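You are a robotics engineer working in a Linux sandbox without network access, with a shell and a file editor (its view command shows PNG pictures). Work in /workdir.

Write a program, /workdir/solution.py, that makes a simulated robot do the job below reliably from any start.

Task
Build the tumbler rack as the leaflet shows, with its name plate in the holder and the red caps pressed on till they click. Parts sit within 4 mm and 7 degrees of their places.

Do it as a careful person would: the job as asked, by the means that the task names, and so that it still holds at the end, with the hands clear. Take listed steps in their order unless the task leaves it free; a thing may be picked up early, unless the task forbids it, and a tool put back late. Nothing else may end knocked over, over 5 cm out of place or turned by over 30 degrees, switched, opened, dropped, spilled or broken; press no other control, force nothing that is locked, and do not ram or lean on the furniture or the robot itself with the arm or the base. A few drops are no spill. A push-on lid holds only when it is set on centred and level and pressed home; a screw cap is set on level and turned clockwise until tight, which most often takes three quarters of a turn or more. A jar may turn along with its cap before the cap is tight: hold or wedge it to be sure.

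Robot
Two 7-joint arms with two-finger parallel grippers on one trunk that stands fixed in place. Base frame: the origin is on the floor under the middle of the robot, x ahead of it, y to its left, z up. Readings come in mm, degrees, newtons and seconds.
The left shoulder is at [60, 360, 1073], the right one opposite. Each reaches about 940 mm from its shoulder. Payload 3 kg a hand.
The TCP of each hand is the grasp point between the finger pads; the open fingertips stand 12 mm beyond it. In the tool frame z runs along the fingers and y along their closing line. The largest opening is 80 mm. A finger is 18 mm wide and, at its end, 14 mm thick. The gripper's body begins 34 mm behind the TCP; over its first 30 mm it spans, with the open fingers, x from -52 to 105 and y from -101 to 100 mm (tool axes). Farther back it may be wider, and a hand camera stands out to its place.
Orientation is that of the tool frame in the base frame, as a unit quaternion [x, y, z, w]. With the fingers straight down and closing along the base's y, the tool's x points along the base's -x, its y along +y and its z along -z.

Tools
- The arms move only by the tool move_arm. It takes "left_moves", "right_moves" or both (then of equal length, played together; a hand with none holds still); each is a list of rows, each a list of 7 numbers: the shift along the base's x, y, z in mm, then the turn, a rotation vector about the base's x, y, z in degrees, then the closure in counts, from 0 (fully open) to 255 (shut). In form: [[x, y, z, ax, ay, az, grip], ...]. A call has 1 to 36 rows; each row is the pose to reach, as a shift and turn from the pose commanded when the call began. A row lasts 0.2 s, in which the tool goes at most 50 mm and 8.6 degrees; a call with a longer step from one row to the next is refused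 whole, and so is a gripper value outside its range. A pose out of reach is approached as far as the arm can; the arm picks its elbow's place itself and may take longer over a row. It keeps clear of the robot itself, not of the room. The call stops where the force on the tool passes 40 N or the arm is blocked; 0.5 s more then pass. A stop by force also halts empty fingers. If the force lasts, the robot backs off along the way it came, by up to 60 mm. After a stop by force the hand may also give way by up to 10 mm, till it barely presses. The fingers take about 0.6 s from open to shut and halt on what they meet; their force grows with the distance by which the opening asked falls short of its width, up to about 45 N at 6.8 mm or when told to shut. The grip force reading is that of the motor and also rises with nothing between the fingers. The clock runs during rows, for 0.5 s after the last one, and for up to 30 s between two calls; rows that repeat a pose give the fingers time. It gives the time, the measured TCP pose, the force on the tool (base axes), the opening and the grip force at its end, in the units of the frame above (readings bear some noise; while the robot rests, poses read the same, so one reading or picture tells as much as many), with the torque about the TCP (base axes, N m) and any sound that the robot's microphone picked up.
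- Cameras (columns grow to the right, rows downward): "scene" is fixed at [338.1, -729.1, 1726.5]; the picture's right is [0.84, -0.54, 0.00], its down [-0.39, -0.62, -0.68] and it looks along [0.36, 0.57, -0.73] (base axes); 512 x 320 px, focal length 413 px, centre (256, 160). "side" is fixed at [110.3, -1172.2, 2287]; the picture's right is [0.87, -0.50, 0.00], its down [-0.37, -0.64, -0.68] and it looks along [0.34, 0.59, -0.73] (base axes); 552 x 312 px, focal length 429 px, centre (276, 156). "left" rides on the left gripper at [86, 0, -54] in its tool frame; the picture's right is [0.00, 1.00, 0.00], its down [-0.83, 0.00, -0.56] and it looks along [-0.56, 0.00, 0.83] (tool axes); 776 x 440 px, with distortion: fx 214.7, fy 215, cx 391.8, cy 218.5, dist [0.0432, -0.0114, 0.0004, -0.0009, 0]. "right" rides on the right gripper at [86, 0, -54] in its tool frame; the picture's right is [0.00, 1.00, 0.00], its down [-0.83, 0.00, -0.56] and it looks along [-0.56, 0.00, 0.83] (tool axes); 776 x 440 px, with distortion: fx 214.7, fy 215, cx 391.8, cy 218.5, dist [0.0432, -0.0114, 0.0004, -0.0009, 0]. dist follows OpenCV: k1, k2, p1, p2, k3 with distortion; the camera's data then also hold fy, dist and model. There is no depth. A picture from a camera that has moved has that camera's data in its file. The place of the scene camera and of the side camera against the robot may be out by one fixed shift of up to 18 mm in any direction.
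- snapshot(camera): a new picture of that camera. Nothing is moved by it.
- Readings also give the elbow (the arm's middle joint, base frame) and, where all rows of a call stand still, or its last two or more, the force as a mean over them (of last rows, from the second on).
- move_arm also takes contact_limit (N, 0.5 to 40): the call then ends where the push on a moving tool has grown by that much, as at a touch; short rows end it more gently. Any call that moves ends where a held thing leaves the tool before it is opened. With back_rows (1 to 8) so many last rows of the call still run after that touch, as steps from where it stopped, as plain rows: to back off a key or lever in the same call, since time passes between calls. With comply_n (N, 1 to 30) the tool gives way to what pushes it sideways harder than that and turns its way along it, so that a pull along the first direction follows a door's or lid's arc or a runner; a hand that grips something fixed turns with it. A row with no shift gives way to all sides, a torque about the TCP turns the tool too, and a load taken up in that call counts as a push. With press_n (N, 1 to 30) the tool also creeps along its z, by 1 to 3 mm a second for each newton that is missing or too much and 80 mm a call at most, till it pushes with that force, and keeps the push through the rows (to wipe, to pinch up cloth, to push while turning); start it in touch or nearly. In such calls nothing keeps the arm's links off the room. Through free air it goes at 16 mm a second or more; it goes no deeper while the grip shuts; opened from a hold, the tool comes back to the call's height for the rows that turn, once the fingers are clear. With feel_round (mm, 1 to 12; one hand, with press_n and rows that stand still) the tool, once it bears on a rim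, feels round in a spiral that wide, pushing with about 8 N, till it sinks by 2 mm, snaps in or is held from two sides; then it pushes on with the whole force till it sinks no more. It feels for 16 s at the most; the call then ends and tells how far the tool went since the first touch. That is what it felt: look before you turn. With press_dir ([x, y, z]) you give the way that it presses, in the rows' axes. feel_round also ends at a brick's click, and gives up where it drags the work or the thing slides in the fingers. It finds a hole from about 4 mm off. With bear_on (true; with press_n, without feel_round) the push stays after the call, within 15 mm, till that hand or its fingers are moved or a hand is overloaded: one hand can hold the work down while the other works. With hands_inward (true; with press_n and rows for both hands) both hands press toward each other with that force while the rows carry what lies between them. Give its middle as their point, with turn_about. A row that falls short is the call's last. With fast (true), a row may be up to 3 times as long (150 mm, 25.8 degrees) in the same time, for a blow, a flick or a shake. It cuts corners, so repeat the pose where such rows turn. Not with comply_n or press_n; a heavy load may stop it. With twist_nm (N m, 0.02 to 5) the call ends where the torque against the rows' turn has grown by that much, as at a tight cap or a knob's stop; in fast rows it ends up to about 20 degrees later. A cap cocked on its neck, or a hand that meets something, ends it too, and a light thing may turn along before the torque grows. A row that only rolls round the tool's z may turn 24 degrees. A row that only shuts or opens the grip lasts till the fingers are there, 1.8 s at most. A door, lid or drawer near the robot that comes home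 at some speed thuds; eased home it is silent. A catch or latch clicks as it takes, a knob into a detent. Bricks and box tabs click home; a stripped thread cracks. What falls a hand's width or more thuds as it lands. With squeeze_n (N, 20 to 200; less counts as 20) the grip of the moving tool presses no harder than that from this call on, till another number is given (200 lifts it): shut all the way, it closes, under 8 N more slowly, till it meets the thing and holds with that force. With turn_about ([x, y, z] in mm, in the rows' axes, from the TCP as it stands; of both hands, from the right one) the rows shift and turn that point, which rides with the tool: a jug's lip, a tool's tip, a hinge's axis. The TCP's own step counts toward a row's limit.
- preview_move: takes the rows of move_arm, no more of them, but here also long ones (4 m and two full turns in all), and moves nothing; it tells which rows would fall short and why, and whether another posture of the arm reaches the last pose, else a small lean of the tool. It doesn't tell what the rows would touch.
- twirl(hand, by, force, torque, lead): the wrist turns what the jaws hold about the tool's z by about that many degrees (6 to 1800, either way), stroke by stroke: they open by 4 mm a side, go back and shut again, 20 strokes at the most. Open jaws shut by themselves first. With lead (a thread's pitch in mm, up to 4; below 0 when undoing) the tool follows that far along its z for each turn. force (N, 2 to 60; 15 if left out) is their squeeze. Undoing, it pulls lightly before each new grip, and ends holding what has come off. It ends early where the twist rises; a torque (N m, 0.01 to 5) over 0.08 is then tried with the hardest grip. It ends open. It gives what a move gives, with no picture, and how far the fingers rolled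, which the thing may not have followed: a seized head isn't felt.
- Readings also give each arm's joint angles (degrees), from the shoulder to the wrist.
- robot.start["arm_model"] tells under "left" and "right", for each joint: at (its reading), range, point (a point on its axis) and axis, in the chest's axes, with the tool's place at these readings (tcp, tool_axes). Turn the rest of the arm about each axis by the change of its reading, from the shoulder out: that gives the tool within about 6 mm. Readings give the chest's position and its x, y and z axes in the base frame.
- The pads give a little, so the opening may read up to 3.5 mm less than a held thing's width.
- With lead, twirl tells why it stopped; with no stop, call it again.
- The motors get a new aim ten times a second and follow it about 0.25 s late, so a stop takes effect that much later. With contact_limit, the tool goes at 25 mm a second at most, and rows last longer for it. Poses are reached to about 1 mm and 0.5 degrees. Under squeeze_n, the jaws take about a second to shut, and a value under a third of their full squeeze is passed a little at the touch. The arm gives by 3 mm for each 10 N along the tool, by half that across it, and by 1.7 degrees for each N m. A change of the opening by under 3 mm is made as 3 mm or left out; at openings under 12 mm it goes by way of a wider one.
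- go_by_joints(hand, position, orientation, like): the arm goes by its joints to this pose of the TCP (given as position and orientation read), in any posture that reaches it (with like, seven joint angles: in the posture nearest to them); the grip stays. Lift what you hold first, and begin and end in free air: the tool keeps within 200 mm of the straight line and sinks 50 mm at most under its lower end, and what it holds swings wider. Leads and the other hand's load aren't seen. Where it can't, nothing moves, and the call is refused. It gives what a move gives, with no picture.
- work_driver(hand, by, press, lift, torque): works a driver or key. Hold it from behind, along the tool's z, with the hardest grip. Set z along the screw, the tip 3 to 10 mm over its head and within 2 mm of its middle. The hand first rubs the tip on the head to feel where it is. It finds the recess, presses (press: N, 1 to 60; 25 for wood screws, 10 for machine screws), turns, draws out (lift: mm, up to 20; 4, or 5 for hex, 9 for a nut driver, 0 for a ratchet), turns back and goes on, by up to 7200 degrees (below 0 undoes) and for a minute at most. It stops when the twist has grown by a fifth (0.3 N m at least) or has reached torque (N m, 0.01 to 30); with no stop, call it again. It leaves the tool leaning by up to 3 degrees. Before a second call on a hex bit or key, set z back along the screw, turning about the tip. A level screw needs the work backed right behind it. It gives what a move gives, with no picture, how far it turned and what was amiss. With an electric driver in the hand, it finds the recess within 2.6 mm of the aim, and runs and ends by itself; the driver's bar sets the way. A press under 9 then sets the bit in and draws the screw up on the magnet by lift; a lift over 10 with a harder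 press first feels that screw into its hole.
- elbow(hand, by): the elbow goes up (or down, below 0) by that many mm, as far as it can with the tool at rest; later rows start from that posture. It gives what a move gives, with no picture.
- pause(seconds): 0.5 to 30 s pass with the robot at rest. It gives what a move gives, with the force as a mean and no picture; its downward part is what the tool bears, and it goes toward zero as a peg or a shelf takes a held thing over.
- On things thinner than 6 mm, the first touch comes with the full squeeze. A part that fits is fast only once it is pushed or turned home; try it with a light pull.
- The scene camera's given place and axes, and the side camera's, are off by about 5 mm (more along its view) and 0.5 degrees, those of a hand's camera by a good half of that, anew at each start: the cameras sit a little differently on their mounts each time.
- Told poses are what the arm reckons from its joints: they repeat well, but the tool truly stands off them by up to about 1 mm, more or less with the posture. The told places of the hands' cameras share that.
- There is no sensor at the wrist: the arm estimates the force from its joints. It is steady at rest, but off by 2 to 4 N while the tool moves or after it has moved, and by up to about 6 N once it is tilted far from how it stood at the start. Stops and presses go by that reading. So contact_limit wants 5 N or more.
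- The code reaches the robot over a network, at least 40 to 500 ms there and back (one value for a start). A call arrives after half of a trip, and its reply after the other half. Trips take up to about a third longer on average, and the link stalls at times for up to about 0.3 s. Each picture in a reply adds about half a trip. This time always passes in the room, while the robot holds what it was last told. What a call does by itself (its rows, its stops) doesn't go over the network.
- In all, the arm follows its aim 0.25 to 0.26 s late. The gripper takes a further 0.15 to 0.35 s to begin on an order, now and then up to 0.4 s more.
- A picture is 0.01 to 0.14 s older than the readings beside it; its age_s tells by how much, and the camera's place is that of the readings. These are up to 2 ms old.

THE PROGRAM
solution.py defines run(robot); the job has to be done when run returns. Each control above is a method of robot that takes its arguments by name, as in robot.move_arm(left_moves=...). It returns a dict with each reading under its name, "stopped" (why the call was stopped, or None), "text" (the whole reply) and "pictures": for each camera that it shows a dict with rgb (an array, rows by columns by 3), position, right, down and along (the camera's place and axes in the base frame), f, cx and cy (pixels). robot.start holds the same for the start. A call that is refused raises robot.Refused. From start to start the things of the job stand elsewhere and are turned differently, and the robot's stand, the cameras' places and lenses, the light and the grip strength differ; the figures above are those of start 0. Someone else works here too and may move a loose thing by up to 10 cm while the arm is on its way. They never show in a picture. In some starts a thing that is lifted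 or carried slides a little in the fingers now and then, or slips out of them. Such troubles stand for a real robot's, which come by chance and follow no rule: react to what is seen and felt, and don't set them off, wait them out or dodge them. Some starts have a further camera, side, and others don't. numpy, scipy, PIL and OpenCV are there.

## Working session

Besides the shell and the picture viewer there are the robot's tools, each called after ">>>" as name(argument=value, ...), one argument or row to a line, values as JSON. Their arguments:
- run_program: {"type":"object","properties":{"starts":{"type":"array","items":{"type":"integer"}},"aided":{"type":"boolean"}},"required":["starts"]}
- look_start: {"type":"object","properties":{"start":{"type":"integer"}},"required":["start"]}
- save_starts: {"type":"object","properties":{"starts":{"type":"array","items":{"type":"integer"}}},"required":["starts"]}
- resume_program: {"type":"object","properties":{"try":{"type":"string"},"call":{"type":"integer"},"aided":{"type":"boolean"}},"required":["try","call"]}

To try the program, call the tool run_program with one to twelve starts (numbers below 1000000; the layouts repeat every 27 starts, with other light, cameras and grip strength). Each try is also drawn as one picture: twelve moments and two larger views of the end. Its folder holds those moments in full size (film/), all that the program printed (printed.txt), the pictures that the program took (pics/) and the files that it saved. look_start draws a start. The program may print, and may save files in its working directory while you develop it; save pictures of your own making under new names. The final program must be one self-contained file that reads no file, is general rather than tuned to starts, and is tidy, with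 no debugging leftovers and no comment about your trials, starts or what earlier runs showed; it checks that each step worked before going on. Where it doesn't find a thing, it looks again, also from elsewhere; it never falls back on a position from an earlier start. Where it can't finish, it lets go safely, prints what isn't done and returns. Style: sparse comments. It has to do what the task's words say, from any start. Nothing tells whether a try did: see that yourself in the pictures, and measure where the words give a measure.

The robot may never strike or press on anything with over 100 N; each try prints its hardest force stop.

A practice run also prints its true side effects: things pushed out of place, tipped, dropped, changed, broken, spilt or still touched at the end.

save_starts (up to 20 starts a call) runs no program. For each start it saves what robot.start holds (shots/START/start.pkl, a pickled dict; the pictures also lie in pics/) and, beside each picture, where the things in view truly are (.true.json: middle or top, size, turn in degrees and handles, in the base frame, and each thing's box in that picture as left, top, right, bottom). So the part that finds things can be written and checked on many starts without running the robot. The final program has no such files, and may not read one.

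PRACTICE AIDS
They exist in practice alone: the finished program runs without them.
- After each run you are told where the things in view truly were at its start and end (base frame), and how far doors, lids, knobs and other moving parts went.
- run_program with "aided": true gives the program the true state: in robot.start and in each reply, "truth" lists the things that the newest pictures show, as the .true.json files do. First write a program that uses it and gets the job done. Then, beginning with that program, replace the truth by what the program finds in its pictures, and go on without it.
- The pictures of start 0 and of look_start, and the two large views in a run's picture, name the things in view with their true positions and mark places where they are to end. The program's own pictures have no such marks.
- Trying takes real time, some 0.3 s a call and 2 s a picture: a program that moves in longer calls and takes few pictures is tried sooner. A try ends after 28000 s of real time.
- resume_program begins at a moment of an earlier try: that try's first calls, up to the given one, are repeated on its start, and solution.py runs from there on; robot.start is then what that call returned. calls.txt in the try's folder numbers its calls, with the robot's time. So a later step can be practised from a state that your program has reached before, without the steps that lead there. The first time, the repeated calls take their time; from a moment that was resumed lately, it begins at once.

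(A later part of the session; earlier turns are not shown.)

```bash
cd /workdir; cat src/40_find.py; 
```

```text
# ---------------------------------------------------------------- finding things

def lattice(low, high, step):
    return np.stack(np.meshgrid(*[np.arange(a, b + 0.01, step) for a, b in zip(low, high)], indexing="ij"), -1)


def best_fit(fits):
    return max(fits, key=lambda fit: fit.score)


def polished(shape, fit_from, guesses, ways=range(6)):
    """The best fit from the guesses, jolted along and about the shape's axes while that betters it."""
    half = shape.high - shape.middle
    jolts = np.diag(np.r_[5, 5, 5, np.degrees(5 / np.maximum(np.roll(half, 1), np.roll(half, 2)))])[list(ways)]
    best = best_fit(map(fit_from, guesses))
    for _ in range(5):
        middle = best.pose @ shift(*shape.middle)
        new = best_fit(fit_from(middle @ moved(np.eye(4), jolt) @ shift(*-shape.middle)) for jolt in [*jolts, *-jolts])
        if new.score < best.score + 0.005:
            break
        best = new
    return best


def match_pattern(views, measure, height, pattern, radius, yaws, across):
    """Poses on the table, best first, at which pattern(x, y) matches a measure of the pictures at a height."""
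    points = lattice((440, across[0], TABLE + height), (1020, across[1], TABLE + height), 2.0)[:, :, 0]
    image = 0
    for view in views:
        pixels, clear = view.sees(points)
        image = image + measure(view, pixels) * clear
    local = lattice((-radius, -radius, 0), (radius, radius, 0), 2.0)[:, :, 0]
    found = []
    for yaw in yaws:
        x, y, _ = apply(turn(Z * -yaw), local).transpose(2, 0, 1)
        match = cv2.filter2D(np.float32(image), -1, np.float32(pattern(x, y)), borderType=cv2.BORDER_CONSTANT)
        peaks = np.argwhere(match == ndimage.maximum_filter(match, 7))
        for at in map(tuple, peaks[np.argsort(-match[tuple(peaks.T)])[:6]]):
            found.append((match[at], upright(*points[at][:2], TABLE, yaw)))
    return [pose for _, pose in sorted(found, key=lambda f: -f[0])]


def contrast(view, pixels):
    light = np.log(sample(view.rgb, pixels).mean(-1) + 15)
    return np.clip(light - cv2.GaussianBlur(light, (0, 0), 5), -0.25, 0.25)


def whiteness(view, pixels):
    """From -1 for dark grey to 1 for the table's white; 0 for colours."""
    saturation, value = (sample(channel, pixels) for channel in view.hsv[1:])
    return np.clip(6 * (value / np.percentile(view.hsv[2], 92) - 0.72), -1, 1) * (saturation < 0.17)


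def on_right_bars(fit_from, fit):
    """A fit to the floor's grid may be out by whole bars; steps on while that betters it."""
    for _ in range(4):
        other = best_fit(fit_from(fit.pose @ shift(*step)) for step in fourfold([(GRID, 0), (GRID, GRID)]))
        if other.score < fit.score + 0.02 or other.count < 200:
            break
        fit = other
    return fit


def find_floor(view, shape=FLOOR, yaw=0.0):
    """Seeks the floor's grid all over one picture; its turn is found within 45 degrees of yaw."""
    def bars(x, y):
        waves = np.maximum(np.cos(x * 2 * np.pi / GRID), np.cos(y * 2 * np.pi / GRID))
        return (waves - 0.4) * (np.maximum(abs(x), abs(y)) < 108)

    def fit_from(pose):
        return Fit(shape, pose, [view], (5, 5, 4, 0.5, 0.5, 2), reaches=(3, 2, 2))

    guesses = match_pattern([view], contrast, FLOOR_TOP, bars, 156, yaw + np.arange(-45, 45, 1.5), (-340, 340))[:6]
    return on_right_bars(fit_from, best_fit(map(fit_from, guesses)))


def find_mat(views, across, screens):
    def dark_patch(x, y):
        out = np.maximum(abs(x) - MAT.high[0], abs(y) - MAT.high[1])
        return np.sign(out) * (abs(out) < 14)

    guess = match_pattern(views, whiteness, MAT_TOP, dark_patch, 220, np.arange(-16, 17), across)[0]
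    return polished(MAT, lambda pose: Fit(MAT, pose, views, (4, 4, 0.1, 0.01, 0.01, 2), screens, (4, 2)),
                    [guess @ shift(y=y) for y in (-12, -6, 0, 6, 12)], (0, 1, 5))


def find_table_corner(views, across):
    """The table's front right corner."""
    def corner(x, y):
        within = np.minimum(x, y)
        return np.sign(within) * (abs(within) < 20)

    return match_pattern(views, whiteness, 0, corner, 250, [0], across)[0][:2, 3]


def grid_seen(view, floor):
    """The pixels of the floor's grid, and those at which its holes do show."""
    holes = np.zeros(view.rgb.shape[:2], np.float32)
    for x, y in itertools.product(np.arange(-4.5, 5) * GRID, repeat=2):
        pixels, within = view.project(apply(floor, [(*at, FLOOR_TOP) for at in square(GRID / 2 - 3, x, y)]))
        if within.all():
            cv2.fillConvexPoly(holes, np.int32(pixels.round()), 1)

    def near(image):
        return cv2.GaussianBlur(image, (0, 0), 4)

    dark, light = near(holes) - holes, view.hsv[2] - near(view.hsv[2])
    grid = cv2.morphologyEx(holes, cv2.MORPH_CLOSE, np.ones((13, 13))) > 0
    return grid, grid & (near(dark * light) > 0.4 * np.sqrt(near(dark ** 2) * near(light ** 2)))


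def evidence(view, colour, floor, same, screens):
    """Per pixel: whether it speaks for or against a further thing of that colour, and up to what distance."""
    mask = view.mask(colour)
    image = np.where(mask, view.distances(grown(same, 1)) > 2000, -1.5)
    image[(view.rgb.min(-1) > 250) & ndimage.binary_closing(mask, iterations=5) & ~mask] = 0
    if colour == FLOOR.colour:
        grid, bare = grid_seen(view, floor)
        image[(view.distances(placed(floor, grown(FLOOR.boxes, 1))) < 2000) & ~grid] = 0
        image[bare] = -1
    return np.dstack([cv2.GaussianBlur(np.float32(image), (0, 0), 1.2), view.distances(join([view.screens, screens])) + 6])


def likely_poses(shape, views, images, space, level):
    """Lists of poses (standing, lying, leaning) in which the shape lies within its colour in all the pictures."""
    def votes(points, least=-2):
        total = 0
        for view, image in zip(views, images):
            pixels, within = view.project(points)
            vote, limit = np.moveaxis(sample(image, pixels), -1, 0)
            total = total + np.maximum(vote, least) * within * (norm(points - view.eye) < limit)
        return total

    def rate(poses):
        return votes(probes @ poses[:, :3, :3].transpose(0, 2, 1) + poses[:, None, :3, 3], -2 * (weights > 0)) @ weights

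    def likeliest(points, count):
        return points[np.argsort(-votes(points))[:count]]

    def scattered(points, rolls):
        poses = np.tile(np.eye(4), (len(rolls), 1, 1))
        poses[:, :3, :3] = Rotation.from_euler("xz", np.c_[rolls, random.uniform(0, 360, len(rolls))], True).as_matrix()
        poses[:, :3, 3] = random.choice(likeliest(points, len(rolls) // 5), len(rolls))
        return poses

    def across(points):
        """A pose that lies along a flat patch of the points."""
        first = random.choice(points)
        near = points[norm(points - first) < 1.6 * radius] - first
        patch = near[abs(near @ unit(np.cross(*random.choice(near, 2)))) < 6]
        _, short, long = np.linalg.eigh(np.cov(patch.T, bias=True))[1].T
        return np.vstack([np.c_[long, np.cross(short, long), short, first + patch.mean(0)], [0, 0, 0, 1]])

    def refined(pose, stiffness):
        up = pose[2, :3]
        for size in np.geomspace(max(4, radius / 10), 0.7, 14):
            tries = np.tile(pose, (120, 1, 1))
            spins = Rotation.from_rotvec(random.normal(0, size, (119, 3)) / arms)
            tries[1:, :3, :3] = pose[:3, :3] @ spins.as_matrix()
            tries[1:, :3, 3] += random.normal(0, size, (119, 3))
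            rates = rate(tries) - stiffness * norm(tries[:, 2, :3] - up)
            pose = tries[rates.argmax()]
        return rates.max(), pose @ shift(*-centre)

    random = np.random.default_rng(0)
    centre, radius = (shape.skin.min(0) + shape.skin.max(0)) / 2, norm(shape.size) / 2
    probes, arms = np.vstack([shape.skin, shape.halo]) - centre, np.sqrt(radius ** 2 - shape.size ** 2 / 4)
    weights = np.array([sign / len(points) for sign, points in ((1, shape.skin), (-1, shape.halo)) for _ in points])
    feet = space[space[:, 2] == TABLE]
    feet[:, 2] = level(feet)
    count = 20000 if shape in PANELS else 8000
    leaning = scattered(space, random.uniform(0, 360, count))
    if shape in PANELS:
        clouds = [likeliest(space, size) for size in (300, 800, 2000)]
        leaning = np.concatenate([leaning, [across(cloud) for cloud in clouds * 400]])
    for poses, stiffness in ((scattered(feet + Z * centre[2], np.zeros(count)), 0.5),
                             (scattered(feet + Z * (centre[1] + shape.high[1]), np.full(count, 90)), 0.5), (leaning, 0)):
        poses, found = poses[np.argsort(-rate(poses))], []
        while len(poses) and len(found) < (4 if stiffness else 8):
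            found.append(refined(poses[0], stiffness))
            poses = poses[norm(poses[:, :3, 3] - poses[0, :3, 3]) > 28]
        yield [pose for rating, pose in sorted(found, key=lambda f: -f[0]) if rating > 0.2]


def upmost_axis(pose):
    axes = np.vstack([pose[:3, :3].T, -pose[:3, :3].T])
    return axes[axes[:, 2].argmax()]


def rested(shape, pose, level):
    """The nearest pose in which the shape rests flat on what is under it."""
    up = upmost_axis(pose)
    flat = moved(pose @ shift(*shape.middle), np.r_[0, 0, 0, unit(np.cross(up, Z)) * np.degrees(np.arccos(min(up[2], 1)))])
    height = level(flat[:3, 3])
    flat = flat @ shift(*-shape.middle)
    return shift(z=height - apply(flat, corners(shape.boxes))[:, 2].min()) @ flat


def either_end(shape, pose):
    ends = [pose] if shape in (CAP, PLATE) else [pose, pose @ shape.swung(X * 180, Z * (58 if shape is POST else 39))]
    return [end for end in ends if shape is not POST or tilt_of(end) < 165]


def variants(shape, pose, level):
    """Poses that the colour alone does not tell from this one."""
    if shape is CAP:
        level_pose = shift(*apply(pose, CAP.middle) - CAP.middle)
        return [pose] + [level_pose @ CAP.swung([*lean, 0]) for lean in [(0, 0), *circle(20, 6)]]
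    if shape is PLATE:
        return [pose @ PLATE.swung(X * roll, PLATE.skin.mean(0)) for roll in range(0, 360, 12)]
    ends = either_end(shape, pose)
    if shape is POST:
        return [p @ turn(Z * yaw) for end in ends for p in (end, rested(shape, end, level)) for yaw in range(0, 80, 22)]
    return [end @ shift(x) for end in ends for x in (-14, -7, 0, 7, 14)]


def right_way_up(pose, views):
    """A cap's rims look the same either way up; the hole in its underside tells."""
    if tilt_of(pose) > 90:
        pose = pose @ CAP.swung(X * 180, Z * 6)
    points = [(x, y, 12) for x, y in [*circle(3, 8), *circle(10, 8)]]
    hole = 0.0
    for view in views:
        pixels, clear = view.sees(apply(pose, points))
        light = sample(view.hsv[2], pixels)
        facing = max(0, unit(view.eye - pose[:3, 3]) @ pose[:3, 2]) ** 2 * clear.all()
        hole += facing * np.sign(0.85 * np.sort(light[8:])[1] - light[:8].min())
    return pose @ CAP.swung(X * 180, Z * 6) if hole > 0 else pose


def fit_loose(shape, guesses, views, screens, level):
    """Fits a loose part, as resting flat unless a leaning pose suits the pictures clearly better."""
    def fit_from(pose, slack=(3, 3, 3, 8, 8, 8)):
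        return Fit(shape, pose, views, slack, screens, (4, 2), shift(*apply(pose, shape.middle)))

    flat = polished(shape, lambda pose: fit_from(rested(shape, pose, level), (4, 4, 1, 0.5, 0.5, 8)), guesses)
    leaning = polished(shape, fit_from, [*guesses, flat.pose]) if flat.score < 0.8 else flat
    return leaning if leaning.score > flat.score + 0.1 else flat


def clamped(shape, held, gap):
    """The nearest pose in the tool's frame that pads at this gap allow."""
    if abs(held[1, 2]) > 0.7:
        return held @ shift(z=inv(held)[2, 3] - shape.middle[2]) if abs(held[1, 2]) > 0.99 else held
    pinch = apply(inv(held), (0, 0, 0))
    across = held[1, :3].copy()
    across[2] = 0
    widths = (shape.high - shape.low)[:2]
    flat = np.argmax(abs(across))
    if shape is not CAP and abs(gap - widths[flat]) < 1.5:
        across[1 - flat] = 0
    across = unit(across)
    spin = Rotation.align_vectors([Y], [held[:3, :3] @ across])[0].as_rotvec(degrees=True)
    return shift(y=pinch @ across) @ turn(spin) @ held


def fit_held(shape, held, tool, gap, views, screens, play=0.3):
    """Fits a part in the fingers, where it may have slid or swung."""
    def fit_from(pose):
        return Fit(shape, tool @ clamped(shape, inv(tool) @ pose, gap), views, (2, 0.7, 4, twist, 6, twist), screens,
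                   frame=plumb, play=play)

    plumb = tool @ turn(Y * np.degrees(np.arctan2(tool[2, 0], tool[2, 2])))
    twist = 4 if shape is POST and gap > 29.5 or abs(held[1, 2]) > 0.7 else 0.8
    guesses = [raised(tool @ turn(Y * swing) @ held, -sag) for sag in range(0, 30, 7) for swing in (0, -12, 12)]
    still = fit_from(tool @ held)
    slid = polished(shape, fit_from, guesses, (0, 1, 2, 4) if shape in PANELS else range(6 if shape.period else 5))
    LOG('  still', still.score, 'slid', slid.score)  # DEV
    return still if (slid.score - still.score) * slid.count < 3 else slid


def coloured(shape, pose, views, screens):
    """The share of the shape's visible skin that shows its colour."""
    if shape.colour not in COLOURS:
        return 0.5
    seen = [(view, *view.sees(apply(pose, shape.skin), screens)) for view in views]
    shown = np.concatenate([sample(np.float32(view.mask(shape.colour)), pixels)[clear] for view, pixels, clear in seen])
    return shown.sum() / max(len(shown), 1)


def is_there(shape, fit, views, screens):
    return fit.score > 0.38 and fit.score + coloured(shape, fit.pose, views, screens) > 1.1


def calibrate(sightings):
    """The cameras' mounts, the floor's pose and the misfit, from (hand, tool pose, floor as its camera saw it)."""
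    def unpack(x):
        return {hand: moved(MOUNT, x[6 * k:6 * k + 6]) for k, hand in enumerate(HANDS)}, upright(*x[12:])

    def misses(x):
        mounts, floor = unpack(x)
        steps = [step_between(floor, tool @ mounts[hand] @ seen) / [0.8, 0.8, 0.8, 0.15, 0.15, 0.15]
                 for hand, tool, seen in sightings]
        return np.r_[np.ravel(steps), x[:12] / np.tile([3, 3, 3, 0.4, 0.4, 0.4], 2), (x[14] - TABLE) / 0.5]

    first = sightings[0][1] @ MOUNT @ sightings[0][2]
    result = least_squares(misses, np.r_[np.zeros(12), first[:3, 3], yaw_of(first)], loss="soft_l1", f_scale=2)
    LOG('calib', result.x, abs(result.fun[:6 * len(sightings)]).max())  # DEV
    return *unpack(result.x), abs(result.fun[:6 * len(sightings)]).max()
```

```bash
cd /workdir; cat src/60_scene.py; 
```

```text
# ---------------------------------------------------------------- what is where

class Part:
    def __init__(self, shape, pose):
        self.shape, self.pose = shape, pose

    @property
    def boxes(self):
        return placed(self.pose, self.shape.boxes)

    @property
    def middle(self):
        return apply(self.pose, self.shape.middle)


class Seat(Part):
    """A part's place in the floor's frame; depth is the way from its first touch to home."""

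    def __init__(self, shape, depth, x, y, z, yaw=0.0):
        super().__init__(shape, upright(x, y, z, yaw))
        self.depth, self.filled, self.tries = depth, False, 0

    def misfit(self, pose):
        return norm(apply(pose, self.shape.middle) - self.middle) + np.radians(tilt_of(pose)) * self.shape.high[0] / 2

    def holds(self, pose):
        """Whether a part so posed is at least partly in this seat."""
        off = pose[:3, 3] - self.pose[:3, 3]
        return norm(off[:2]) < 8 and -4 < off[2] < self.depth and tilt_of(pose) < 20


def rack_seats():
    foot = FLOOR_TOP - TENON
    return ([Seat(PLATE, TENON, -142, 0, foot, 90)]
            + [Seat(POST, TENON, x, y, foot) for x, y in square(POST_PITCH)]
            + [Seat(WALL, 80, x, y, FLOOR_TOP, 90 * bool(x)) for x, y in fourfold([(POST_PITCH, 0)])]
            + [Seat(LOWER, 79, x, 0, FLOOR_TOP, 90) for x in (-NOTCH, NOTCH)]
            + [Seat(UPPER, 79, 0, y, FLOOR_TOP) for y in (-NOTCH, NOTCH)]
            + [Seat(CAP, PEG_TOP - POST_TOP, x, y, foot + POST_TOP) for x, y in square(POST_PITCH)])


# What stands on the mats, in a mat's frame, and the furniture, from the table's front right corner.
PANEL_SLOTS = [shift(0, 31 * (k - 3.5), MAT_TOP) for k in range(8)]
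PLATE_SLOT = upright(-90, 0, MAT_TOP, 90)
COMBS = join(box(x - 9, x + 9, -117, 117, 0, 28) for x in (-74, 74))
NESTS = join([box(77, 103, y - 13, y + 13, 0, 26.5) for y in (-93, -31, 31, 93)] + [box(-98, -82, -26, 26, 0, 22)])
TABLE_TOP = box(0, 800, 0, 1250, -60, 0)
LAUNDRY = box(290, 590, -330, -25, 0, 150)
FURNITURE = join([box(275, 600, -200, 23, 0, 86), box(330, 560, -200, -60, 0, 180), box(30, 520, 1010, 1250, 0, 50),
                  placed(shift(x=412) @ turn(Y * 30), box(0, 10, 280, 800, 0, 330))])


class Scene:
    def __init__(self, arms):
        self.arms = arms
        self.mounts = dict.fromkeys(HANDS, MOUNT)
        self.seats, self.loose, self.mats = rack_seats(), [], {}
        self.floor = self.corner = None
        self.panel_lost = False  # it might be standing on top of the rack
        self.rack_missed = 0  # in how many pictures in a row

    @property
    def ground(self):
        return join([placed(self.corner, TABLE_TOP)] + [placed(mat, MAT.boxes) for mat in self.mats.values()])

    @property
    def fixtures(self):
        return join(map(placed, (self.mats["left"], self.mats["right"], self.corner), (COMBS, NESTS, FURNITURE)))

    def look(self, hand):
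        picture = self.arms.robot.snapshot(camera=hand)["pictures"][hand]
        tool = self.arms.tool(hand)
        fingers = placed(tool, grown(hand_boxes(self.arms.gap(hand) + 4)[:10], 2))
        view = View(picture, tool @ self.mounts[hand], join([fingers, self.arms.boxes(OTHER[hand])]))
        view.hand, view.tool = hand, tool
        LOG.view(view, self)  # DEV
        return view

    def level(self, points):
        def over(pose, shape):
            return (abs(apply(inv(pose), points)[..., :2]) < shape.high[:2]).all(-1)

        return TABLE + np.maximum(FLOOR_TOP * over(self.floor, FLOOR), sum(MAT_TOP * over(m, MAT) for m in self.mats.values()))

    def rack(self):
        """The floor with the parts that sit on it."""
        parts = [seat for seat in self.seats if seat.filled]
        return Shape("rack", "tan", [FLOOR.edges, HOLDER.edges] + [placed_edges(p.pose, p.shape.edges) for p in parts],
                     [FLOOR.boxes] + [p.boxes for p in parts])

    def rack_boxes(self):
        return placed(self.floor, join([FLOOR.boxes] + [seat.boxes for seat in self.seats if seat.filled]))

    def work_place(self):
        """Where the floor is best built on: squared up, as near as it is borne, and between the mats."""
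        pose = upright(0, 0, self.floor[2, 3], 90 * round(yaw_of(self.floor) / 90))
        outline = apply(pose, corners(FLOOR.boxes))
        right = apply(self.mats["right"], corners(MAT.boxes))[:, 1].max() - outline[:, 1].min() + 14
        left = apply(self.mats["left"], corners(MAT.boxes))[:, 1].min() - outline[:, 1].max() - 14
        x = self.corner[0, 3] + 12 - min(apply(pose, seat.middle)[0] for seat in self.seats)
        return shift(x, np.clip(0, right, left) if right < left else (right + left) / 2) @ pose

    def parts(self, without=None):
        seated = [Part(s.shape, self.floor @ s.pose) for s in self.seats if s.filled and s is not without]
        return [Part(FLOOR, self.floor)] + seated + [part for part in self.loose if part is not without]

    def screens(self, without=None):
        return join([self.fixtures] + [part.boxes for part in self.parts(without)])

    def obstacles(self):
        if self.corner is None:
            return NO_BOXES
        return join([self.ground, self.screens()] + [placed(self.floor, box(-150, 150, -150, 150, 0, 195))] * self.panel_lost)

    def open_seats(self, shape):
        return [seat for seat in self.seats if seat.shape is shape and not seat.filled]

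    def at_hand(self, shape):
        return [part for part in self.loose if part.shape is shape]

    def missing(self, shape):
        return len(self.open_seats(shape)) - len(self.at_hand(shape))

    def map_table(self, views):
        """Finds the floor, the mats and the table's corner, and sets the cameras right by the floor."""
        fits = [(view, find_floor(view)) for view in views]
        fits = [(view, fit.pose) for view, fit in fits if fit.score > 0.68 and fit.count > 300]
        if any(sum(view.hand == hand for view, _ in fits) < 2 for hand in HANDS):
            raise Setback("the rack floor is not found")
        fits = [(view, pose @ turn(Z * 90 * round(wrap(yaw_of(fits[0][1]) - yaw_of(pose)) / 90))) for view, pose in fits]
        sides = [turn(Z * yaw) for yaw in (0, 90, 180, 270)]
        scores = [sum(Fit(HOLDER, pose @ side, [view], (0.5, 0.5, 0.5, 0.1, 0.1, 0.1), reaches=(2,)).score ** 2
                      for view, pose in fits) for side in sides]
        LOG('holder', np.array(scores))  # DEV
        side = sides[int(np.argmax(scores))]
        self.mounts, self.floor, misfit = calibrate([(v.hand, v.tool, inv(v.camera) @ pose @ side) for v, pose in fits])
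        if misfit > 6 or max(scores) < 1.3 * sorted(scores)[-2]:
            raise Setback("the pictures of the rack floor do not agree")
        for view in views:
            view.camera = view.tool @ self.mounts[view.hand]
        for hand, side in SIDE.items():
            fit = find_mat(views, sorted((0, 640 * side)), placed(self.floor, FLOOR.boxes))
            LOG('mat', fit.pose, fit.score)  # DEV
            if fit.score < 0.3:
                raise Setback(f"the {hand} mat is not found")
            self.mats[hand] = fit.pose
        self.corner = shift(*find_table_corner(views, self.mats["right"][1, 3] - [400, 140]), TABLE)

    def follow_mats(self, views):
        """Notes where a mat now lies if it has been pushed."""
        screens = join(part.boxes for part in self.parts())
        for hand, mat in self.mats.items():
            known = Fit(MAT, mat, views, (1, 1, 0.1, 0.01, 0.01, 0.3), screens, (2,))
            found = find_mat(views, mat[1, 3] + [-260, 260], screens)
            LOG('  mat', hand, known.score, known.count, found.score, step_between(mat, found.pose))  # DEV
            if min(known.count, found.count) > 150 and found.score > known.score + 0.1 and close_to(found.pose, mat, 120, 20):
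                self.mats[hand] = found.pose

    def has_room(self, shape, pose, slack):
        """Whether the shape could be there; on the rack, panels of different kinds may interlock."""
        parts = [part for part in self.parts()
                 if part in self.loose or part.shape is shape or not (shape in PANELS and part.shape in PANELS)]
        return clearance(placed(pose, shape.boxes), join([self.ground] + [part.boxes for part in parts])) > -slack

    def accept(self, shape, fit, views, least=0.5):
        """Notes a fitted part as loose or as sitting in a seat, if the fit is to be believed."""
        part = Part(shape, right_way_up(fit.pose, views) if shape is CAP else fit.pose)
        seats = [seat for seat in self.open_seats(shape) if seat.holds(inv(self.floor) @ part.pose)]
        good = (fit.score > least and fit.count > 30 and is_there(shape, fit, views, self.screens())
                and bool(seats or self.has_room(shape, fit.pose, 4)))
        LOG('  found' if good else '  not', shape.name, part.pose, fit.score, fit.count, coloured(shape, fit.pose, views, self.screens()), len(seats))  # DEV
        if good and seats and shape is not CAP and seats[0].misfit(inv(self.floor) @ part.pose) < 3:
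            seats[0].filled = True
        elif good:
            self.loose.append(part)
        return good

    def find_in_stands(self, views):
        views = {hand: sorted(views, key=lambda view: norm(view.eye - mat[:3, 3]))[:3] for hand, mat in self.mats.items()}
        slots = [self.mats["left"] @ slot for slot in PANEL_SLOTS]
        for slot in slots:
            others = join(placed(other, WALL.boxes) for other in slots if other is not slot)
            shape = max(PANELS, key=lambda s: coloured(s, slot, views["left"], others))
            if self.missing(shape) > 0 and self.has_room(shape, slot, 1):
                fit = polished(shape, lambda pose: Fit(shape, pose, views["left"], (4, 3, 1, 1, 0.5, 2), others, (3, 2)),
                               [slot], (0, 1))
                self.accept(shape, fit, views["left"], 0.38)
        if self.missing(PLATE) > 0:
            guesses = [self.mats["right"] @ PLATE_SLOT @ shift(y=y) for y in (-3, 0, 3)]
            self.accept(PLATE, fit_loose(PLATE, guesses, views["right"], self.screens(), self.level), views["right"])

    def find_scattered(self, shape, views, around, radius):
        space = apply(self.corner, lattice((0, 0, 0), (470, 1120, 170 if shape in PANELS else 130), 5.0).reshape(-1, 3))
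        space = space[norm(space[:, :2] - around[:2]) < radius]
        space = space[~inside(space, grown(placed(self.corner, FURNITURE), [8, 8, 50]))]
        while self.missing(shape) > 0:
            alike = {PLATE: self.fixtures, CAP: placed(self.corner, LAUNDRY)}.get(shape, NO_BOXES)
            same = join([alike] + [part.boxes for part in self.parts() if part.shape is shape])
            screens = self.screens()
            images = [evidence(view, shape.colour, self.floor, same, screens) for view in views]
            poses = [pose for group in likely_poses(shape, views, images, space, self.level)
                     for pose in [p for p in group if self.has_room(shape, p, 10 + shape.size[2] / 2)
                                  and coloured(shape, p, views, screens) > 0.4][:2]]
            fits = [best_fit(Fit(shape, guess, views, (4, 4, 4, 4, 4, 8), screens, (4, 2))
                             for guess in variants(shape, pose, self.level)) for pose in poses]
            fits = sorted((fit for fit in fits if fit.count > 30 and self.has_room(shape, fit.pose, 8)), key=lambda fit: -fit.score)
            finals = (best_fit(fit_loose(shape, [end], views, screens, self.level) for end in either_end(shape, fit.pose))
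                      for fit in fits[:3])
            if not any(self.accept(shape, fit, views) for fit in finals):
                return

    def forget_absent(self, views):
        for part in list(self.loose):
            screens = self.screens(part)
            seen = sum(view.sees(apply(part.pose, part.shape.skin), screens)[1].mean() for view in views)
            if seen > 0.5 and coloured(part.shape, part.pose, views, screens) < 0.25:
                LOG('  forget', part.shape.name, part.pose)  # DEV
                self.loose.remove(part)

    def register(self, view, point, screens=NO_BOXES):
        """The floor's pose as this picture has it, most exact near the point."""
        rack = self.rack()
        screens = join([screens] + [part.boxes for part in self.loose])

        def fit_from(pose):
            return Fit(rack, pose, [view], (3, 3, 1.5, 0.2, 0.2, 1), screens, frame=shift(*point))

        fit = fit_from(self.floor)
        if fit.count < 25:
            LOG('  register blind')  # DEV
            return self.floor
        if len(self.open_seats(WALL)) > 2:
            fit = on_right_bars(fit_from, fit)
        enough = 0.62
        if fit.score < enough:
            enough = np.clip(1.55 * np.median([fit_from(shift(*off) @ self.floor).score for off in circle(14, 5)]), 0.42, enough)
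            fit = best_fit([fit] + [fit_from(shift(*off) @ self.floor) for off in circle(2, 4)])
        if fit.score < enough:
            found = find_floor(view, rack, yaw_of(self.floor)).pose
            fit = polished(rack, fit_from, [fit.pose, upright(*found[:2, 3], TABLE, yaw_of(found))], (0, 1, 5))
            enough = max(enough, 0.52)
        LOG('  register', view.hand, fit.score, enough, fit.count, step_between(self.floor, fit.pose))  # DEV
        self.rack_missed = self.rack_missed + 1 if fit.score < enough else 0
        if self.rack_missed:
            raise Setback("the rack is not seen")
        at = apply(inv(fit.pose), point)
        self.floor = upright(*point[:2], TABLE, yaw_of(fit.pose)) @ shift(*-at[:2])
        return fit.pose

    def align(self, view, point, screens=NO_BOXES):
        """Sets a picture's camera right by the rack."""
        seen = self.register(view, point, screens)
        view.camera = self.floor @ inv(seen) @ view.camera
        return view

    def confirm(self, view, part):
        """Measures a loose part anew, or forgets it if it is no longer there."""
        screens = self.screens(part)
        lean = 0.7 if norm(step_between(part.pose, rested(part.shape, part.pose, self.level))) < 4 else 2

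        def fit_from(pose):
            return Fit(part.shape, pose, [view], (2.5, 2.5, 1, lean, lean, 4), screens, frame=shift(*part.middle))

        fit = best_fit(fit_from(shift(*off) @ part.pose) for off in [(0, 0), *circle(3, 4)])
        LOG('  confirm', part.shape.name, fit.score, fit.count, coloured(part.shape, fit.pose, [view], screens), step_between(part.pose, fit.pose))  # DEV
        if not is_there(part.shape, fit, [view], screens):
            self.loose.remove(part)
            raise Setback(f"the {part.shape.name} is no longer where it was")
        part.pose = fit.pose

    def inspect(self, views, seat):
        """The part as it sits at a seat, and by how much it is out of place; None if there is none."""
        def fit_from(pose, slack=(1, 1, 3, 2, 2, 2)):
            return Fit(shape, pose, views, slack, screens, (4, 2), pose)

        shape, screens, home = seat.shape, self.screens(seat), self.floor @ seat.pose
        seated = best_fit(fit_from(home @ shift(y=y), (1, 1, 0.5, 1, 0.4, 1)) for y in (0, -1, 1))
        fit = polished(shape, fit_from, [raised(home, z) for z in np.arange(0, seat.depth + 5, 5)], (2, 3, 4))
        LOG('  seated', seated.score, 'free', fit.score, step_between(home, fit.pose))  # DEV
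        fit = seated if seated.score > fit.score - 0.12 else fit
        off = step_between(home @ shift(*shape.middle), fit.pose @ shift(*shape.middle))  # DEV
        LOG('  inspect', shape.name, fit.score, fit.count, coloured(shape, fit.pose, views, screens), off)  # DEV
        if is_there(shape, fit, views, screens):
            return Part(shape, fit.pose), seat.misfit(inv(self.floor) @ fit.pose)
        return None, np.inf
```

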